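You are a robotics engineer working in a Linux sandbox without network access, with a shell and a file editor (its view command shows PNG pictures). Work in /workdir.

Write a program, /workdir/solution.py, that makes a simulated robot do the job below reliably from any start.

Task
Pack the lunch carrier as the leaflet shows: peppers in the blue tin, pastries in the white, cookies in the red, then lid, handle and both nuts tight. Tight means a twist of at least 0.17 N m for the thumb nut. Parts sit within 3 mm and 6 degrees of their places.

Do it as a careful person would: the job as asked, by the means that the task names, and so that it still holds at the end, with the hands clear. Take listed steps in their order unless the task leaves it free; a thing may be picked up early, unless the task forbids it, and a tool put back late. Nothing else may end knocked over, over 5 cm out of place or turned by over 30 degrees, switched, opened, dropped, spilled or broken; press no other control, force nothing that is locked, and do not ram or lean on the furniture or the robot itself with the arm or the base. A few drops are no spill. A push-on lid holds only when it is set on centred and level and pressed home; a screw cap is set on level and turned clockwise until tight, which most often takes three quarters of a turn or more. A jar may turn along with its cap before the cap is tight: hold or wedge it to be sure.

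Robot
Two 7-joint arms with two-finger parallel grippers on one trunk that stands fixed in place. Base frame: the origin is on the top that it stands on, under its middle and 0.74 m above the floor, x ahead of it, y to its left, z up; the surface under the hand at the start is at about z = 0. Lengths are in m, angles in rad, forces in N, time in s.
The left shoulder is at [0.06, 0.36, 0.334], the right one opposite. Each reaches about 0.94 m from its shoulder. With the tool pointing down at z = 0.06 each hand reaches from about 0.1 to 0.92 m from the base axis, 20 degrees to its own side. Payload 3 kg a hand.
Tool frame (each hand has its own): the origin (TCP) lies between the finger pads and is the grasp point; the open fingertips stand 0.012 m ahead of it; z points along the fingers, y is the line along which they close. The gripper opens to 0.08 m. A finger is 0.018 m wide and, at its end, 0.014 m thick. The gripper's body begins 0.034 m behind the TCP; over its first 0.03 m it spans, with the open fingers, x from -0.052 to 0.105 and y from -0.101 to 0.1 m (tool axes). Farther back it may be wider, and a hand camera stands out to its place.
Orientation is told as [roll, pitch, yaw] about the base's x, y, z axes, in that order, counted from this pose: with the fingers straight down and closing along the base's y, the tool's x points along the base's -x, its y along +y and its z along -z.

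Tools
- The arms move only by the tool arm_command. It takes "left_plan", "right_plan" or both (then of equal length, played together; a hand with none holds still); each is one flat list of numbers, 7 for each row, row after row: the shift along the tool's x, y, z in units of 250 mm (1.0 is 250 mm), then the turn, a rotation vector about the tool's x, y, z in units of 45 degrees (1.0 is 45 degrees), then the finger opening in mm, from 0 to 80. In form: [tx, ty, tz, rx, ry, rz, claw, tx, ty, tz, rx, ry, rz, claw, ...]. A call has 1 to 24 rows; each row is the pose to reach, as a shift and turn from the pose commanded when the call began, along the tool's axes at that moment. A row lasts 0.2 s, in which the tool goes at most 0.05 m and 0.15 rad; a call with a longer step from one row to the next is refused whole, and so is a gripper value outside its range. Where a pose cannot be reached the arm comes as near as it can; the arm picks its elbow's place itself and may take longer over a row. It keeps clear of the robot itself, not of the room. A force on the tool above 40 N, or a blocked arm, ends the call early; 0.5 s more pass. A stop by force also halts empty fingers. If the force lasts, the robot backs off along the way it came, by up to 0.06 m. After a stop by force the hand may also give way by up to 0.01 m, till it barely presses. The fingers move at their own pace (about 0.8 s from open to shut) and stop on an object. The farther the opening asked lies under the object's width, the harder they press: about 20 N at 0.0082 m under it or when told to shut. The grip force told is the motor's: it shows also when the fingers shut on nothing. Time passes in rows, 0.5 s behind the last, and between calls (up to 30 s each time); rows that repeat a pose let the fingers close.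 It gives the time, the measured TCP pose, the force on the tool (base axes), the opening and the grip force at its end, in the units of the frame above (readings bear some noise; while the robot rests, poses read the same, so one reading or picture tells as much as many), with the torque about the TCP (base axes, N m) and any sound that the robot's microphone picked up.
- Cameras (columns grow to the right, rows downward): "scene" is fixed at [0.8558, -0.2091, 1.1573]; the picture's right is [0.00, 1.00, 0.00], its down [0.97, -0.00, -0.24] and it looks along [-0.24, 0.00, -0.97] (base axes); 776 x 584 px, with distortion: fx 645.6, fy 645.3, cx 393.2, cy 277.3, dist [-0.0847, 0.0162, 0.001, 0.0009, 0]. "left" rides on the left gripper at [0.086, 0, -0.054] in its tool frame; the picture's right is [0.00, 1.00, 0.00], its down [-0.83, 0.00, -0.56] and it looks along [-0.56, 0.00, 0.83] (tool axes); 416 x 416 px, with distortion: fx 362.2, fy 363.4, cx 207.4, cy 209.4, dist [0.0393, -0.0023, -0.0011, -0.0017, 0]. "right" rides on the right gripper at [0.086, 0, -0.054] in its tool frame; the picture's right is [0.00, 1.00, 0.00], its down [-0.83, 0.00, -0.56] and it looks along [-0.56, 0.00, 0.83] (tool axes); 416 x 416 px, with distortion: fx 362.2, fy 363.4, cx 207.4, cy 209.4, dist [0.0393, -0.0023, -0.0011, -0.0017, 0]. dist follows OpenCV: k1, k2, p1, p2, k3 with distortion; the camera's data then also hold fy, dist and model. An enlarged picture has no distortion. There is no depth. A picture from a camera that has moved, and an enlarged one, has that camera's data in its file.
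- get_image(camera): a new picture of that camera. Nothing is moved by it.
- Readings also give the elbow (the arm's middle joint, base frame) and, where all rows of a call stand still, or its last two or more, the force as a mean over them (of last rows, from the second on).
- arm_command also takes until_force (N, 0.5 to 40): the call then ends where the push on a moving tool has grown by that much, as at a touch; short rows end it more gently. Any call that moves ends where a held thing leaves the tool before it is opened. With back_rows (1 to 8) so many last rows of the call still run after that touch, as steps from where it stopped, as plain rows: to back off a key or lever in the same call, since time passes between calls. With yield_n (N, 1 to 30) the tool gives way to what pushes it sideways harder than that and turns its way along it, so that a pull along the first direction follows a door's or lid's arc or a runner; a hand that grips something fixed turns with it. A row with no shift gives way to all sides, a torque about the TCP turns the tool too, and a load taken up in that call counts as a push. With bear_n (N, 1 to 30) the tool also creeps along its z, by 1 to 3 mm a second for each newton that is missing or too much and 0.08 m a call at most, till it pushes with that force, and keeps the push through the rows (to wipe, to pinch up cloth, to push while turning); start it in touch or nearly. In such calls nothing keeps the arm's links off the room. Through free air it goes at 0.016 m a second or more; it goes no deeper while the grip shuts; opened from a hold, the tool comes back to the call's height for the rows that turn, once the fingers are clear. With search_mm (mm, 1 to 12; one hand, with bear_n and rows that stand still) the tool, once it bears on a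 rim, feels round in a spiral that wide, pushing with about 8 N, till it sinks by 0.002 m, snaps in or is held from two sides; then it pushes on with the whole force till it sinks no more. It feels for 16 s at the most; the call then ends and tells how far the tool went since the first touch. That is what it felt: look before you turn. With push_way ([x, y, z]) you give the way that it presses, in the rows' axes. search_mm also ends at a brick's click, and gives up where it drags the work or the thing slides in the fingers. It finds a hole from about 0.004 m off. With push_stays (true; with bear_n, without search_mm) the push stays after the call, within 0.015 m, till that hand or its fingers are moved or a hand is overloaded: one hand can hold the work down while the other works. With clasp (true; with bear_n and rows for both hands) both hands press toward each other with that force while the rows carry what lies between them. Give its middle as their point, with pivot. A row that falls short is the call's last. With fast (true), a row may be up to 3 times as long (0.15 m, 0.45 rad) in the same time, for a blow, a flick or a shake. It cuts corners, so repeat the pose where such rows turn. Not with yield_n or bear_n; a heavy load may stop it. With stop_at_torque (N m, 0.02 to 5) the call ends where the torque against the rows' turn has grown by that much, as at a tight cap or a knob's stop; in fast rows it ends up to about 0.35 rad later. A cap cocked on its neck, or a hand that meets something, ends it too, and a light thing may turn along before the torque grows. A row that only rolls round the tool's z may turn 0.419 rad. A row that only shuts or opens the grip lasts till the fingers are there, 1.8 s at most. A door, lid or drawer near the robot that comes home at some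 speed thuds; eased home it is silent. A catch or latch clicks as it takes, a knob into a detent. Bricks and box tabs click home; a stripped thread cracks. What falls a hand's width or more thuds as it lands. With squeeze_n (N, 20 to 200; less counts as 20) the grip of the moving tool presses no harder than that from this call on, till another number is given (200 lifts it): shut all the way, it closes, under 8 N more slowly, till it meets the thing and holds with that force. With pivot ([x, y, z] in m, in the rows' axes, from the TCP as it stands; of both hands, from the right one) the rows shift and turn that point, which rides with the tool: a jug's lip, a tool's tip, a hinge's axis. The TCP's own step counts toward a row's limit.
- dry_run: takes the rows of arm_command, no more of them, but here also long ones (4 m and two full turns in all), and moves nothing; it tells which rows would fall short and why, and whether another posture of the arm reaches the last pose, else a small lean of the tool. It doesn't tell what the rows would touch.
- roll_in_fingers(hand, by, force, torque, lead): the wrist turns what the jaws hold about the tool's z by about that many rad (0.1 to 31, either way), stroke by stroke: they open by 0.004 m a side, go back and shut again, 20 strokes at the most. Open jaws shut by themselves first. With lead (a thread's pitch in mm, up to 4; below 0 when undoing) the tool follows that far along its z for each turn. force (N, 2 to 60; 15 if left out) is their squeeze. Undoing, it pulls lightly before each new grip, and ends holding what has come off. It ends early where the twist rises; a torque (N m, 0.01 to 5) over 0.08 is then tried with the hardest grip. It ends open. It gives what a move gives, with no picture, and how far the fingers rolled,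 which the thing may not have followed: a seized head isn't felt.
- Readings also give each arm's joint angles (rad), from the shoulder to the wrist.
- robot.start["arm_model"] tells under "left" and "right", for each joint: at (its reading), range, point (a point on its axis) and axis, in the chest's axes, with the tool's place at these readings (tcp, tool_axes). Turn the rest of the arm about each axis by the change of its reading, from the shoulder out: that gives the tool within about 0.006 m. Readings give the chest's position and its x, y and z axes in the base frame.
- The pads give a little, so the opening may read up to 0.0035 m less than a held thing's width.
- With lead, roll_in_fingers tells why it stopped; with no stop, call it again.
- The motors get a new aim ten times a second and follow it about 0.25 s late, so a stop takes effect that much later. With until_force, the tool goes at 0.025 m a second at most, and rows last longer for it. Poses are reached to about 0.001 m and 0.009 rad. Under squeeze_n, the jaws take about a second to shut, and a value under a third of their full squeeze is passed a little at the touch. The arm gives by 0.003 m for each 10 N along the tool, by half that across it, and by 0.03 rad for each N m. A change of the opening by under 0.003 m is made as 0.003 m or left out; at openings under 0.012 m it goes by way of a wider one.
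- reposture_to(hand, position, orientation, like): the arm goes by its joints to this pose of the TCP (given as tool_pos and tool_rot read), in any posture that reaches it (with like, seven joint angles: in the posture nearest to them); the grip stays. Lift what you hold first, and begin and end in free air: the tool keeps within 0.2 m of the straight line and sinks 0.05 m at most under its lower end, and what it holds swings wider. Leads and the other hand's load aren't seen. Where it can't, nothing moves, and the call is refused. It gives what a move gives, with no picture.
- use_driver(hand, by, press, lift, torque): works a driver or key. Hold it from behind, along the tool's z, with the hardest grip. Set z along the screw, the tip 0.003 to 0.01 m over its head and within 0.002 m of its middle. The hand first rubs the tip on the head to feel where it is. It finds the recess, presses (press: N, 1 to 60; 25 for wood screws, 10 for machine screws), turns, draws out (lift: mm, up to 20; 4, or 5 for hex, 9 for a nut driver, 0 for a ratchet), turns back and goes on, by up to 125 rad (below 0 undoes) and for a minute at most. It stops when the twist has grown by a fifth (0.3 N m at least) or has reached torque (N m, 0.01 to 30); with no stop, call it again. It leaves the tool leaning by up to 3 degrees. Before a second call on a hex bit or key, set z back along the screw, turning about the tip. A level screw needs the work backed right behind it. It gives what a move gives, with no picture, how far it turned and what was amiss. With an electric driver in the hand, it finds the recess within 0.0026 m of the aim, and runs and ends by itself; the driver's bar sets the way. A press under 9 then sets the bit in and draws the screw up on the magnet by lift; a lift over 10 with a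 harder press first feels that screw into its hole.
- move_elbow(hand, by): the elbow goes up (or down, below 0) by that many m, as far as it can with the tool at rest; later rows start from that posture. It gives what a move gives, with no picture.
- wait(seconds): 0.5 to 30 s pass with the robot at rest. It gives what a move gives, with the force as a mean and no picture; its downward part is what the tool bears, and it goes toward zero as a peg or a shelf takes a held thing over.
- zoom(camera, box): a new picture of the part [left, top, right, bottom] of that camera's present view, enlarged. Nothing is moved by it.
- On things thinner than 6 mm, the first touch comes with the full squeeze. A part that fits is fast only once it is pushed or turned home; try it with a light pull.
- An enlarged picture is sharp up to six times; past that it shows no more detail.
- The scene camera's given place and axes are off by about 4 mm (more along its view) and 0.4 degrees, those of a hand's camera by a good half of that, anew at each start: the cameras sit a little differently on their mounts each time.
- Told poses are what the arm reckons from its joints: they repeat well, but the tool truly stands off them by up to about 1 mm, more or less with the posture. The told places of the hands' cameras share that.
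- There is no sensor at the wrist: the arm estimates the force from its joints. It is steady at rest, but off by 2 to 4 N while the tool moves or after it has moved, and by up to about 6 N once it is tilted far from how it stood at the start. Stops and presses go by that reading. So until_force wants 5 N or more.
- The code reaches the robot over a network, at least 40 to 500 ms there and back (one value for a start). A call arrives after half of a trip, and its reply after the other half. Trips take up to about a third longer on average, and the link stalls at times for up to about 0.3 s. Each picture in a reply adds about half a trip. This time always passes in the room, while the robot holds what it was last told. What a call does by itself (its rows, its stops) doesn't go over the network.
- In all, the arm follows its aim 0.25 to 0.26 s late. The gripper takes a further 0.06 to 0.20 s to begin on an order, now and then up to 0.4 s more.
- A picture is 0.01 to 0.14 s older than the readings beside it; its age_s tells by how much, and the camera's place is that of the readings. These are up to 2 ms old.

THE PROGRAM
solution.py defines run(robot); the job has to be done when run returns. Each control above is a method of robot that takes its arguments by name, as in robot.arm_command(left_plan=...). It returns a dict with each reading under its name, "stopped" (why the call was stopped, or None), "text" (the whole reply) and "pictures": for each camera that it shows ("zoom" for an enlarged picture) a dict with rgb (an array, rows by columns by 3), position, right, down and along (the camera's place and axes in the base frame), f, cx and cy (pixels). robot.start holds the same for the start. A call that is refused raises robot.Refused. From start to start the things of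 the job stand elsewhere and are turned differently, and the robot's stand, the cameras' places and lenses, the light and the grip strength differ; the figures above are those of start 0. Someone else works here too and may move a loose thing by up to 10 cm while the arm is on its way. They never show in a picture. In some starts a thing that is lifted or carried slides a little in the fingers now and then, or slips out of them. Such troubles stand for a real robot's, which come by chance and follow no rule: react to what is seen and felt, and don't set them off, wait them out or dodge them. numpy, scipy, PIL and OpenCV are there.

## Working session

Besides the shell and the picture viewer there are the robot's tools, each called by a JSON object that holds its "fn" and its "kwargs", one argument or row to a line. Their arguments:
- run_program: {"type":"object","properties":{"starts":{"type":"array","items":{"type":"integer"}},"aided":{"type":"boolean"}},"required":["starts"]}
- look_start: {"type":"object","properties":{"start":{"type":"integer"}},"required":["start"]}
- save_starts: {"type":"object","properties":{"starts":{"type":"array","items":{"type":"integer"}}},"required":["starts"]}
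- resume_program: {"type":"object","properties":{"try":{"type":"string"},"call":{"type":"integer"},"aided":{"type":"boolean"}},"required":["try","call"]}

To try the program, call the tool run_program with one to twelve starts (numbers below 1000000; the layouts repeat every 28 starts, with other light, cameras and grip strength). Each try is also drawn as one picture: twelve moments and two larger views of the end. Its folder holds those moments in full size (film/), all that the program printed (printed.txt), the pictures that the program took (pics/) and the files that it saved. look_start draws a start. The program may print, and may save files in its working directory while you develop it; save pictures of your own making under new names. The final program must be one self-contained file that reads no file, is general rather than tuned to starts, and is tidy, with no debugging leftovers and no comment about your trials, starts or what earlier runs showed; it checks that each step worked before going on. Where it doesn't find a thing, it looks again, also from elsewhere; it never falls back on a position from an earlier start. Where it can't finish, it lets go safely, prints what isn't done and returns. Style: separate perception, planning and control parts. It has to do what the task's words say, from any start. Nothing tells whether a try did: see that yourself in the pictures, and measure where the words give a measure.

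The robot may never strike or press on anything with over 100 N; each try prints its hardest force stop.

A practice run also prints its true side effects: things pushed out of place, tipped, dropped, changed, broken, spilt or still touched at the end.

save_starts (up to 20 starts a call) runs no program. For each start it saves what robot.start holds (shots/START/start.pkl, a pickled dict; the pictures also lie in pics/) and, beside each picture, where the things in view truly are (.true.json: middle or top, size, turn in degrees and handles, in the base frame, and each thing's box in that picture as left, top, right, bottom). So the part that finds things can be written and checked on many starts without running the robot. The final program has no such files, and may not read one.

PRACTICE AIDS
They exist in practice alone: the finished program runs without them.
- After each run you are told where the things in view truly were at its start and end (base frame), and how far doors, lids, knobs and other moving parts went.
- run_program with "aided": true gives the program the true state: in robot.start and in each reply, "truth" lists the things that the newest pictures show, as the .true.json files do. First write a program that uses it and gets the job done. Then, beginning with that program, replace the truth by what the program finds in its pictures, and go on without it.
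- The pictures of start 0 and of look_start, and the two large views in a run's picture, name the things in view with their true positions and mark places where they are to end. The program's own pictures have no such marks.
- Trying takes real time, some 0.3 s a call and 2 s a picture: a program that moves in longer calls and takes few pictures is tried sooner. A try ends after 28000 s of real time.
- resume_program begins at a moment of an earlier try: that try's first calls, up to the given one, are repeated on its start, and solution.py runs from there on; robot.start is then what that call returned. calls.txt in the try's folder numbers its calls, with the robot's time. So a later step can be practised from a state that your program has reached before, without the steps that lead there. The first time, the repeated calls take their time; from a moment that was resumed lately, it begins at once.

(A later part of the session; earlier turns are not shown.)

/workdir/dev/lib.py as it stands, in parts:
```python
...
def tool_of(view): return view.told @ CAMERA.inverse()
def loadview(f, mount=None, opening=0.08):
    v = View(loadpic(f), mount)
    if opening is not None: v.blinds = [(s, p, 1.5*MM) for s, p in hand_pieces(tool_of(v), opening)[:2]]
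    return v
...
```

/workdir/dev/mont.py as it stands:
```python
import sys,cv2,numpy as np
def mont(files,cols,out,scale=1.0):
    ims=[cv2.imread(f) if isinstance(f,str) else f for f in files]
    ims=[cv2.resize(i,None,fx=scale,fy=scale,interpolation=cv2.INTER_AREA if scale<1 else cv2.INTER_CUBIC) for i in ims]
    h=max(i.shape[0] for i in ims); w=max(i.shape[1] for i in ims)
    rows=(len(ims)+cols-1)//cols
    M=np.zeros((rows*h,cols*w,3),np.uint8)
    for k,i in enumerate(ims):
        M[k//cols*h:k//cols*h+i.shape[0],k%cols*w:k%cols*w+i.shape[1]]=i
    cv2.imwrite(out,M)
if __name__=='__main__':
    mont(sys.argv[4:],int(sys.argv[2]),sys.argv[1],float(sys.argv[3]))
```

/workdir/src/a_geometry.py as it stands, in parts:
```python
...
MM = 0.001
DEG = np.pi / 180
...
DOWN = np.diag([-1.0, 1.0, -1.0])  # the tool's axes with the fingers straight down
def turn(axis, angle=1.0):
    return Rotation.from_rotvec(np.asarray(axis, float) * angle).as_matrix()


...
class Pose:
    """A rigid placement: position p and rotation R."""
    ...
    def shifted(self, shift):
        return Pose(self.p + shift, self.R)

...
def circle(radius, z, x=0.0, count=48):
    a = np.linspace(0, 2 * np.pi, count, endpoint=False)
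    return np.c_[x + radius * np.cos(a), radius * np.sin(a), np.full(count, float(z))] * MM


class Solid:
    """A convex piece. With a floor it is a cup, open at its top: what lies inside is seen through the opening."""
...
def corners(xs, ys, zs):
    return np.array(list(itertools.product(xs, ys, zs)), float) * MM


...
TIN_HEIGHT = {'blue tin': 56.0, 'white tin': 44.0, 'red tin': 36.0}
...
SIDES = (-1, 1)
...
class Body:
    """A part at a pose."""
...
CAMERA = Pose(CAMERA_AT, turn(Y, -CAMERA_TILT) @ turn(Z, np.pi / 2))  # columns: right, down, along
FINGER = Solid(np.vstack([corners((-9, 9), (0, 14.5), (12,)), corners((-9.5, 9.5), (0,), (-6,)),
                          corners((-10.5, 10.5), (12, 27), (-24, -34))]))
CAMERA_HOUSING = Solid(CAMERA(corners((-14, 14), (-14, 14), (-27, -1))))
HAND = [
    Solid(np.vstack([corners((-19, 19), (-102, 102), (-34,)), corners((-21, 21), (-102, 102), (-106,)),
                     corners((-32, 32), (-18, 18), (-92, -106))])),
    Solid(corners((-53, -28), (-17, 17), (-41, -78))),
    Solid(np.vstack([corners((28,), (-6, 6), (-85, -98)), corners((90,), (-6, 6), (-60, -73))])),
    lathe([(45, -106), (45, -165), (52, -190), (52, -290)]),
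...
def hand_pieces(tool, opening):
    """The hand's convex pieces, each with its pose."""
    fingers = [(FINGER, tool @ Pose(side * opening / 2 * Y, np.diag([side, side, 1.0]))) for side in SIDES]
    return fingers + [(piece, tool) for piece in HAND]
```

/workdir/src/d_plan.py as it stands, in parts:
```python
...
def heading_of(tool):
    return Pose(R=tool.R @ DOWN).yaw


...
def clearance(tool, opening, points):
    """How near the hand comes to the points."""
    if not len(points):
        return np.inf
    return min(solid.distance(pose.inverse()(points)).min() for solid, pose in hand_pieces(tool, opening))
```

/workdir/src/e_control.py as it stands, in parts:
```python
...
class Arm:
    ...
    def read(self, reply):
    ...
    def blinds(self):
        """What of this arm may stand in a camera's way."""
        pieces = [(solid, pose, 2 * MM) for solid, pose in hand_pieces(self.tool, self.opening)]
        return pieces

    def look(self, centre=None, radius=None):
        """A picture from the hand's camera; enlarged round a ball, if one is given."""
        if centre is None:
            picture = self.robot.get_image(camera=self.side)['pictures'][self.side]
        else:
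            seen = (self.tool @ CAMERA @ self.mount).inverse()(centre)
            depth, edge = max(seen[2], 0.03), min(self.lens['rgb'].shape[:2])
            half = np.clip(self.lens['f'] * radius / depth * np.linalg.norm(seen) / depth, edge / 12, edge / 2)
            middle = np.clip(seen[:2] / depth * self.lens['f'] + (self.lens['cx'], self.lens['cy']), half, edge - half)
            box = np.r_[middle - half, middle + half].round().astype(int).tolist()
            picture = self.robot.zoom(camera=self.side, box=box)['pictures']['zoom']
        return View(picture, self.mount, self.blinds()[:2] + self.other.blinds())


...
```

{"fn": "run_program", "kwargs": {
  "starts": [8,2,12,16],
  "aided": true
}}

```text
start 8: the program ran to its end; ended at 102 s after 65 calls; force stops 1, the hardest at 40 N; side effects: hw lunch cookie1 broken; hw lunch cookie2 broken; picture: runs/012_start8/film.png
truly, at the start (base frame, m): carrier frame middle [0.451, -0.14, 0.082], turned -178.0 degrees; blue food tin middle [0.638, -0.343, 0.036], turned -81.0 degrees; white food tin middle [0.633, -0.627, 0.03], turned -130.0 degrees; red food tin middle [0.384, -0.382, 0.026], turned -84.0 degrees; stuffed pepper middle [0.664, -0.1, 0.019], turned 22.0 degrees; stuffed pepper middle [0.7, 0.06, 0.019], turned -85.0 degrees; stuffed pepper middle [0.65, 0.125, 0.029], turned -75.0 degrees; stuffed pepper middle [0.643, 0.258, 0.029], turned 100.0 degrees; coiled pastry middle [0.577, -0.003, 0.019], turned -112.0 degrees; coiled pastry middle [0.41, 0.25, 0.019], turned -57.0 degrees; syrup cookie middle [0.478, -0.02, 0.019], turned 90.0 degrees; syrup cookie middle [0.458, 0.059, 0.019], turned 145.0 degrees; syrup cookie middle [0.571, 0.137, 0.019],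 turned -74.0 degrees; syrup cookie middle [0.54, 0.076, 0.019], turned -13.0 degrees; carrier lid middle [0.424, -0.629, 0.021], turned -96.0 degrees; carrier handle middle [0.408, 0.06, 0.03], turned 90.0 degrees
truly, at the end (base frame, m): carrier frame middle [0.451, -0.14, 0.082], turned -178.0 degrees; blue food tin middle [0.638, -0.343, 0.036], turned -81.0 degrees; white food tin middle [0.633, -0.627, 0.03], turned -130.0 degrees; red food tin middle [0.384, -0.382, 0.026], turned -84.0 degrees; stuffed pepper middle [0.664, -0.1, 0.019], turned 22.0 degrees; stuffed pepper middle [0.7, 0.06, 0.019], turned -85.0 degrees; stuffed pepper middle [0.65, 0.125, 0.029], turned -75.0 degrees; stuffed pepper middle [0.643, 0.258, 0.029], turned 100.0 degrees; coiled pastry middle [0.577, -0.003, 0.019], turned -112.0 degrees; coiled pastry middle [0.41, 0.25, 0.019], turned -57.0 degrees; syrup cookie middle [-14.107, 17.595, -60.729], turned 145.0 degrees; syrup cookie middle [-14.107, 18.595, -60.729], turned -74.0 degrees; syrup cookie middle [0.509, 0.131, 0.019], turned -10.0 degrees; carrier lid middle [0.424, -0.629, 0.021], turned -96.0 degrees; carrier handle middle [0.405, 0.06, 0.03], turned 89.0 degrees; thumb nut middle [0.476, 0.283, 0.006], turned 103.0 degrees
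37 38.6/11 38.6/12 38.6/11>12 38.6/11 38.6/12 38.6/12>12 38.6/12 38.6/12 38.6/11>11 38.6/12 38.6/11 38.6/11>11
36 37.0/5 34.9/3LCRASH
34.5 33.7/0LCRASH
0 0.0/11 0.0/32 0.0/0>0 0.0/24 0.0/31 0.0/0>0 0.0/32 0.0/32 0.2/0>0

start 2: the program ran to its end; ended at 109 s after 89 calls; force stops 2, the hardest at 40 N; side effects: hw lunch cookie3 broken; picture: runs/012_start2/film.png
truly, at the start (base frame, m): carrier frame middle [0.506, -0.17, 0.082], turned -153.0 degrees; blue food tin middle [0.576, -0.423, 0.036], turned -24.0 degrees; white food tin middle [0.658, -0.619, 0.03], turned 88.0 degrees; red food tin middle [0.341, -0.441, 0.023], turned 43.0 degrees; stuffed pepper middle [0.656, -0.1, 0.019], turned -179.0 degrees; stuffed pepper middle [0.657, 0.025, 0.029], turned -33.0 degrees; stuffed pepper middle [0.631, 0.21, 0.029], turned 49.0 degrees; stuffed pepper middle [0.653, 0.309, 0.019], turned -11.0 degrees; coiled pastry middle [0.542, -0.02, 0.019], turned 173.0 degrees; coiled pastry middle [0.555, 0.075, 0.019], turned 90.0 degrees; syrup cookie middle [0.478, -0.02, 0.019], turned 90.0 degrees; syrup cookie middle [0.478, 0.058, 0.019], turned 90.0 degrees; syrup cookie middle [0.412, 0.18, 0.019], turned 144.0 degrees; syrup cookie middle [0.401, 0.259, 0.019], turned -30.0 degrees; carrier lid middle [0.39, -0.616, 0.021], turned 82.0 degrees; carrier handle middle [0.408, 0.06, 0.03], turned 90.0 degrees
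truly, at the end (base frame, m): carrier frame middle [0.506, -0.17, 0.082], turned -153.0 degrees; blue food tin middle [0.576, -0.423, 0.036], turned -24.0 degrees; white food tin middle [0.658, -0.619, 0.03], turned 88.0 degrees; red food tin middle [0.341, -0.441, 0.023], turned 43.0 degrees; stuffed pepper middle [0.656, -0.1, 0.019], turned -179.0 degrees; stuffed pepper middle [0.657, 0.025, 0.029], turned -33.0 degrees; stuffed pepper middle [0.631, 0.21, 0.029], turned 49.0 degrees; stuffed pepper middle [0.653, 0.309, 0.019], turned -11.0 degrees; coiled pastry middle [0.542, -0.019, 0.019], turned 172.0 degrees; coiled pastry middle [0.555, 0.075, 0.019], turned 90.0 degrees; syrup cookie middle [0.478, -0.02, 0.019], turned 90.0 degrees; syrup cookie middle [0.478, 0.058, 0.019], turned 90.0 degrees; syrup cookie middle [0.413, 0.18, 0.019], turned 144.0 degrees; syrup cookie middle [-14.108, 19.595, -60.729], turned -29.0 degrees; carrier lid middle [0.39, -0.616, 0.021], turned 82.0 degrees; carrier handle middle [0.408, 0.06, 0.03], turned 90.0 degrees
37 37.1/0 37.1/0 37.1/0>0 36.7/0 36.7/0 36.7/0>0 36.7/0 36.7/0 37.1/0>0 37.1/0 37.1/0 37.1/0>0
36 38.5/11 38.5/11 38.5/12>11 38.5/11 38.5/11 38.5/12>12 38.5/12 38.5/12 38.5/12>12 38.5/11 38.5/12 38.5/11>12
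34.5 38.5/16 38.5/15 38.5/15>15 38.5/14 38.5/16 38.5/15>15 38.5/14 38.5/15 38.5/15>15
0 0.0/0LCRASH

start 12: the program ran to its end; ended at 112 s after 85 calls; force stops 0; side effects: none; picture: runs/012_start12/film.png
truly, at the start (base frame, m): carrier frame middle [0.453, -0.162, 0.082], turned -15.0 degrees; blue food tin middle [0.595, -0.382, 0.036], turned 90.0 degrees; white food tin middle [0.656, -0.621, 0.03], turned -66.0 degrees; red food tin middle [0.393, -0.391, 0.026], turned -125.0 degrees; stuffed pepper middle [0.669, -0.049, 0.029], turned 115.0 degrees; stuffed pepper middle [0.63, 0.058, 0.029], turned 90.0 degrees; stuffed pepper middle [0.63, 0.136, 0.029], turned 90.0 degrees; stuffed pepper middle [0.627, 0.284, 0.022], turned -102.0 degrees; coiled pastry middle [0.563, -0.025, 0.019], turned -98.0 degrees; coiled pastry middle [0.498, 0.157, 0.019], turned 79.0 degrees; syrup cookie middle [0.559, 0.044, 0.019], turned 121.0 degrees; syrup cookie middle [0.492, 0.053, 0.019], turned -166.0 degrees; syrup cookie middle [0.547, 0.272, 0.017], turned 122.0 degrees; syrup cookie middle [0.406, 0.185, 0.019], turned 69.0 degrees; carrier lid middle [0.403, -0.608, 0.021], turned 66.0 degrees; carrier handle middle [0.408, 0.06, 0.03], turned 90.0 degrees
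truly, at the end (base frame, m): carrier frame middle [0.453, -0.162, 0.082], turned -15.0 degrees; blue food tin middle [0.595, -0.382, 0.036], turned 90.0 degrees; white food tin middle [0.656, -0.621, 0.03], turned -66.0 degrees; red food tin middle [0.393, -0.391, 0.026], turned -125.0 degrees; stuffed pepper middle [0.669, -0.049, 0.029], turned 115.0 degrees; stuffed pepper middle [0.63, 0.058, 0.029], turned 90.0 degrees; stuffed pepper middle [0.63, 0.136, 0.029], turned 90.0 degrees; stuffed pepper middle [0.627, 0.284, 0.022], turned -101.0 degrees; coiled pastry middle [0.563, -0.025, 0.019], turned -98.0 degrees; coiled pastry middle [0.498, 0.157, 0.019], turned 79.0 degrees; syrup cookie middle [0.559, 0.044, 0.019], turned 121.0 degrees; syrup cookie middle [0.492, 0.053, 0.019], turned -166.0 degrees; syrup cookie middle [0.547, 0.272, 0.017], turned 122.0 degrees; syrup cookie middle [0.405, 0.185, 0.019], turned 69.0 degrees; carrier lid middle [0.403, -0.608, 0.021], turned 66.0 degrees; carrier handle middle [0.408, 0.06, 0.03], turned 90.0 degrees
37 38.6/6 38.6/7 38.6/8>8 38.5/7 38.5/9 38.9/6>6 38.6/7 38.9/5 38.9/7>7 38.6/7 38.6/8 38.7/7>8
36 38.5/10 38.5/11 38.5/11>11 38.5/10 38.5/11 38.5/11>11 38.5/11 38.5/12 38.5/11>11 38.5/11 38.6/10 38.5/11>11
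34.5 38.1/17 38.1/16 38.1/16>16 38.0/17 38.0/16 38.0/16>15 38.0/15 38.0/15 38.0/16>16

start 16: the program ran to its end; ended at 135 s after 89 calls; force stops 0; side effects: hw lunch cookie2 broken; picture: runs/012_start16/film.png
truly, at the start (base frame, m): carrier frame middle [0.463, -0.176, 0.082], turned 97.0 degrees; blue food tin middle [0.537, -0.402, 0.036], turned -6.0 degrees; white food tin middle [0.641, -0.592, 0.03], turned -78.0 degrees; red food tin middle [0.312, -0.38, 0.022], turned -80.0 degrees; stuffed pepper middle [0.642, -0.036, 0.029], turned -163.0 degrees; stuffed pepper middle [0.703, 0.04, 0.02], turned -112.0 degrees; stuffed pepper middle [0.63, 0.136, 0.029], turned 90.0 degrees; stuffed pepper middle [0.627, 0.228, 0.029], turned 138.0 degrees; coiled pastry middle [0.552, 0.001, 0.019], turned 15.0 degrees; coiled pastry middle [0.555, 0.075, 0.019], turned 90.0 degrees; syrup cookie middle [0.478, -0.02, 0.019], turned 90.0 degrees; syrup cookie middle [0.478, 0.058, 0.019], turned 90.0 degrees; syrup cookie middle [0.501, 0.185, 0.019], turned -137.0 degrees; syrup cookie middle [0.428, 0.247, 0.019], turned -26.0 degrees; carrier lid middle [0.485, -0.552, 0.021], turned -12.0 degrees; carrier handle middle [0.408, 0.06, 0.03], turned 90.0 degrees
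truly, at the end (base frame, m): carrier frame middle [0.463, -0.176, 0.082], turned 97.0 degrees; blue food tin middle [0.537, -0.402, 0.036], turned -6.0 degrees; white food tin middle [0.641, -0.592, 0.03], turned -78.0 degrees; red food tin middle [0.312, -0.38, 0.022], turned -80.0 degrees; stuffed pepper middle [0.642, -0.036, 0.029], turned -163.0 degrees; stuffed pepper middle [0.703, 0.04, 0.02], turned -112.0 degrees; stuffed pepper middle [0.63, 0.136, 0.029], turned 90.0 degrees; stuffed pepper middle [0.627, 0.228, 0.029], turned 138.0 degrees; coiled pastry middle [0.552, 0.001, 0.019], turned 15.0 degrees; coiled pastry middle [0.555, 0.075, 0.019], turned 90.0 degrees; syrup cookie middle [0.478, -0.02, 0.019], turned 90.0 degrees; syrup cookie middle [0.478, 0.059, 0.019], turned 90.0 degrees; syrup cookie middle [-14.1, 18.6, -60.729], turned -137.0 degrees; syrup cookie middle [0.441, 0.185, 0.019], turned -28.0 degrees; carrier lid middle [0.485, -0.552, 0.021], turned -12.0 degrees; carrier handle middle [0.408, 0.06, 0.03], turned 90.0 degrees
37 38.6/11 38.9/8 38.6/12>12 38.6/12 38.6/12 38.9/7>7 38.6/11 38.6/11 38.9/9>8 38.6/12 38.6/12 38.6/12>12
36 38.4/16 38.4/16 38.4/16>16 38.4/15 38.6/14 38.4/16>16 38.6/14 38.4/16 38.6/14>14 38.4/16 38.4/16 38.6/14>15
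34.5 33.3/0LCRASH
0 0.0/32 0.0/32 0.0/0>0 0.0/0 0.8/0 0.8/0>0 0.3/0 0.6/0 0.0/0>0
```

```bash
cd /workdir; python3 dev/mont.py v/a.png 4 0.6 runs/012_start8/pics/*zoom.png runs/012_start2/pics/*zoom.png runs/012_start16/pics/*zoom.png; grep -v "arm_command$" runs/012_start2/calls.txt runs/012_start8/calls.txt | head -20; python3 - <<'EOF'
import sys; sys.path.insert(0,'dev')
from lib import *
for s in (8,2,16):
    for f in sorted(glob.glob(f'runs/012_start{s}/pics/*zoom.png')):
        t=tool_of(loadview(f)); print(s,f[-12:],t.p, round(heading_of(t)/DEG))
EOF
```

```text
runs/012_start2/calls.txt:4 8.5 s zoom
runs/012_start2/calls.txt:34 42.1 s zoom
runs/012_start2/calls.txt:64 74.8 s zoom
runs/012_start2/calls.txt:87 105.0 s zoom
runs/012_start8/calls.txt:4 10.4 s zoom
runs/012_start8/calls.txt:34 47.7 s zoom
runs/012_start8/calls.txt:40 56.6 s zoom
runs/012_start8/calls.txt:44 61.4 s zoom
8 005_zoom.png [ 0.4776 -0.0211  0.0239] -90
8 041_zoom.png [0.4579 0.0596 0.0286] -90
8 048_zoom.png [0.5716 0.1369 0.0241] -90
8 053_zoom.png [0.5401 0.0759 0.024 ] -90
2 005_zoom.png [ 0.4785 -0.0203  0.0397] -90
2 041_zoom.png [0.4783 0.0583 0.0235] -90
2 077_zoom.png [0.4131 0.1811 0.0243] -90
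2 105_zoom.png [0.4017 0.2587 0.0398] -90
16 005_zoom.png [ 0.4781 -0.0207  0.0248] -90
16 041_zoom.png [0.4774 0.0572 0.0237] -90
16 078_zoom.png [0.5003 0.1841 0.0241] -90
16 083_zoom.png [0.4275 0.247  0.0242] -90
```

View /workdir/v/a.png

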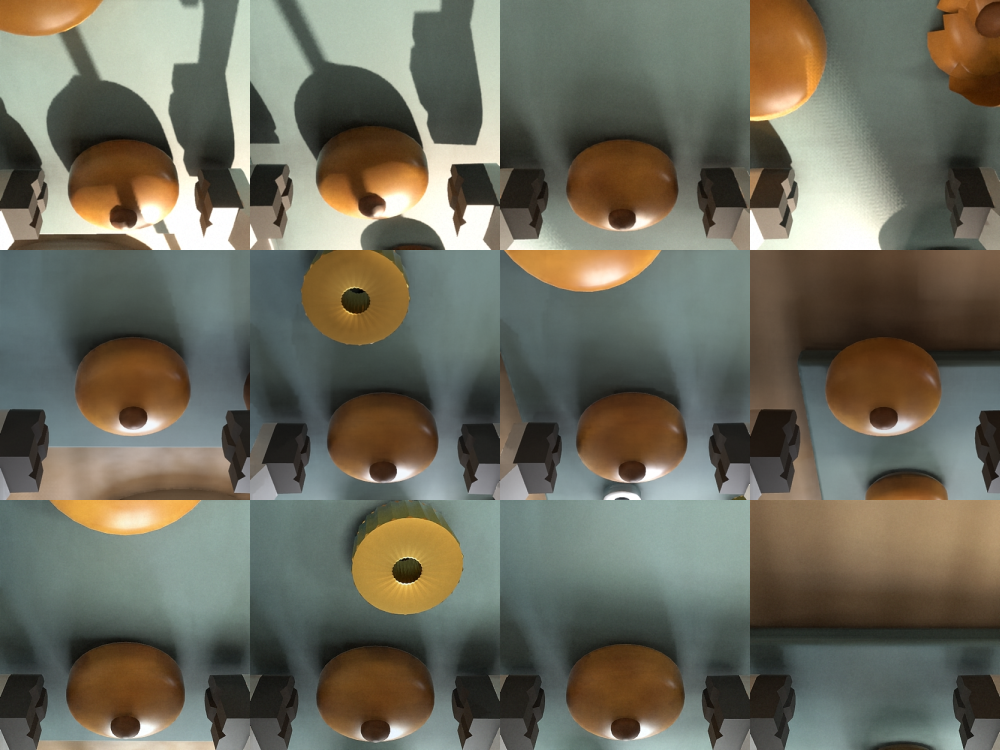

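```bash
cd /workdir
python3 - <<'EOF'
s = open('src/a_geometry.py').read()
a = s.index("FINGER = Solid("); b = s.index("CAMERA_HOUSING =")
s = s[:a] + '''FINGER = [Solid(corners((-9, 9), (0, 14.5), (12, -6))),
          Solid(np.vstack([corners((-9.5, 9.5), (4, 15.5), (-5,)), corners((-10.5, 10.5), (8, 22), (-16,)),
                           corners((-10.5, 10.5), (10, 27.5), (-26, -34))]))]
''' + s[b:]
s = s.replace('''    fingers = [(FINGER, tool @ Pose(side * opening / 2 * Y, np.diag([side, side, 1.0]))) for side in SIDES]
    return fingers + [(piece, tool) for piece in HAND]''', '''    places = [tool @ Pose(side * opening / 2 * Y, np.diag([side, side, 1.0])) for side in SIDES]
    return list(itertools.product(FINGER, places)) + [(piece, tool) for piece in HAND]''')
open('src/a_geometry.py','w').write(s)
for f in ('src/e_control.py','dev/lib.py'):
    s=open(f).read().replace('self.blinds()[:2]','self.blinds()[:4]').replace('opening)[:2]','opening)[:4]'); open(f,'w').write(s)
EOF
cat > dev/t4.py <<'EOF'
from lib import *
frame = Body('frame', Pose())
for food, tin, z0, h, op, places in (('pepper','blue tin',4.5,34,42,[(22.4,22.4),(-22.7,22.7),(22.7,-22.7),(-22.7,-22.7)]),
    ('pastry','white tin',55.5,21,52,[(27.5,0),(-27.7,0)]),('cookie','red tin',94.5,17.5,42.5,[(22.5,22.5),(-22.7,22.7),(22.7,-22.7),(-22.7,-22.7)])):
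    T = Body(tin, Pose((0,0,z0*MM)))
    wall = np.vstack([circle(54.6, z0+z, count=360) for z in np.arange(TIN_HEIGHT[tin], 10, -1.5)])
    pts = np.vstack([frame.skin, T.skin, wall]+[Body(food, Pose(np.r_[p, z0+3]*MM)).skin for p in places[1:]])
    p = np.r_[places[0], z0+3]*MM
    out = np.arctan2(p[1], p[0])
    print(food)
    for cam in (1,):
      for lean in (0,6,10,14,18):
        row=[]
        for inw in (0,2,4,6):
            R = turn(Z,out) @ turn(Y,-lean*DEG) @ turn(Z, np.pi*(cam>0)) @ DOWN
            res=None
            for drop in np.arange(0,100,1.0):
                tool = Pose(p + Z*(h+drop)*MM - inw*MM*turn(Z,out)[:,0], R)
                if clearance(tool,op*MM,pts)>1.5*MM: res=drop;break
            up = min(clearance(tool.shifted(Z*d*MM),op*MM,frame.skin) for d in range(0,140,10))
            row.append(f'{res} ({up/MM:.1f})')
        print('  lean', lean, row)
EOF
python3 dev/t4.py
```

```text
pepper
  lean 0 ['91.0 (1.5)', '91.0 (1.5)', '91.0 (1.5)', '87.0 (1.6)']
  lean 6 ['90.0 (2.3)', '87.0 (1.6)', '70.0 (1.6)', '53.0 (1.6)']
  lean 10 ['75.0 (1.5)', '31.0 (2.4)', '10.0 (4.4)', '12.0 (6.4)']
  lean 14 ['31.0 (4.6)', '31.0 (6.6)', '30.0 (8.5)', '9.0 (10.5)']
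  lean 18 ['31.0 (6.9)', '30.0 (8.7)', '30.0 (10.6)', '9.0 (7.7)']
pastry
  lean 0 ['34.0 (16.5)', '34.0 (18.5)', '17.0 (7.6)', '14.0 (4.1)']
  lean 6 ['33.0 (22.2)', '33.0 (24.2)', '33.0 (24.8)', '12.0 (4.7)']
  lean 10 ['33.0 (25.1)', '33.0 (26.4)', '32.0 (25.3)', '10.0 (5.0)']
  lean 14 ['33.0 (24.0)', '32.0 (24.2)', '32.0 (22.2)', '9.0 (5.3)']
  lean 18 ['32.0 (20.8)', '32.0 (18.9)', '31.0 (16.7)', '30.0 (14.5)']
cookie
  lean 0 ['29.0 (4.2)', '29.0 (6.2)', '18.0 (2.0)', '14.0 (1.5)']
  lean 6 ['29.0 (6.0)', '29.0 (8.0)', '9.0 (2.9)', '10.0 (5.0)']
  lean 10 ['28.0 (7.2)', '28.0 (8.8)', '28.0 (10.5)', '10.0 (7.8)']
  lean 14 ['28.0 (8.4)', '27.0 (9.4)', '27.0 (10.7)', '10.0 (10.4)']
  lean 18 ['28.0 (8.9)', '27.0 (10.0)', '26.0 (10.7)', '11.0 (10.7)']
```

```bash
cd /workdir && ls && ls src dev runs && wc -l src/* dev/*
```

```text
dev
pics
runs
shots
solution.py
src
start0
v
dev:
base.py
e1.py
e2.py
e3.py
e4.py
e5.py
lib.py
mont.py
t1.py
t2.py
t3.py
t4.py
x1.py
x2.py
x3.py
x4.py

runs:
003_start22
004_start0
005_start0
006_start0
007_start0
008_start0
008_start10
008_start2
008_start22
008_start4
008_start8
009_start0
009_start10
009_start2
009_start4
009_start8
010_start0
010_start10
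010_start4
010_start8
011_start0
011_start10
011_start2
011_start8
012_start12
012_start16
012_start2
012_start8

src:
a_geometry.py
b_fit.py
d_plan.py
e_control.py
  293 src/a_geometry.py
  180 src/b_fit.py
   39 src/d_plan.py
   91 src/e_control.py
   73 dev/base.py
   18 dev/e1.py
   22 dev/e2.py
   20 dev/e3.py
   36 dev/e4.py
   14 dev/e5.py
   22 dev/lib.py
   12 dev/mont.py
    9 dev/t1.py
   29 dev/t2.py
  105 dev/t3.py
   22 dev/t4.py
  126 dev/x1.py
   94 dev/x2.py
   67 dev/x3.py
   56 dev/x4.py
 1328 total
```

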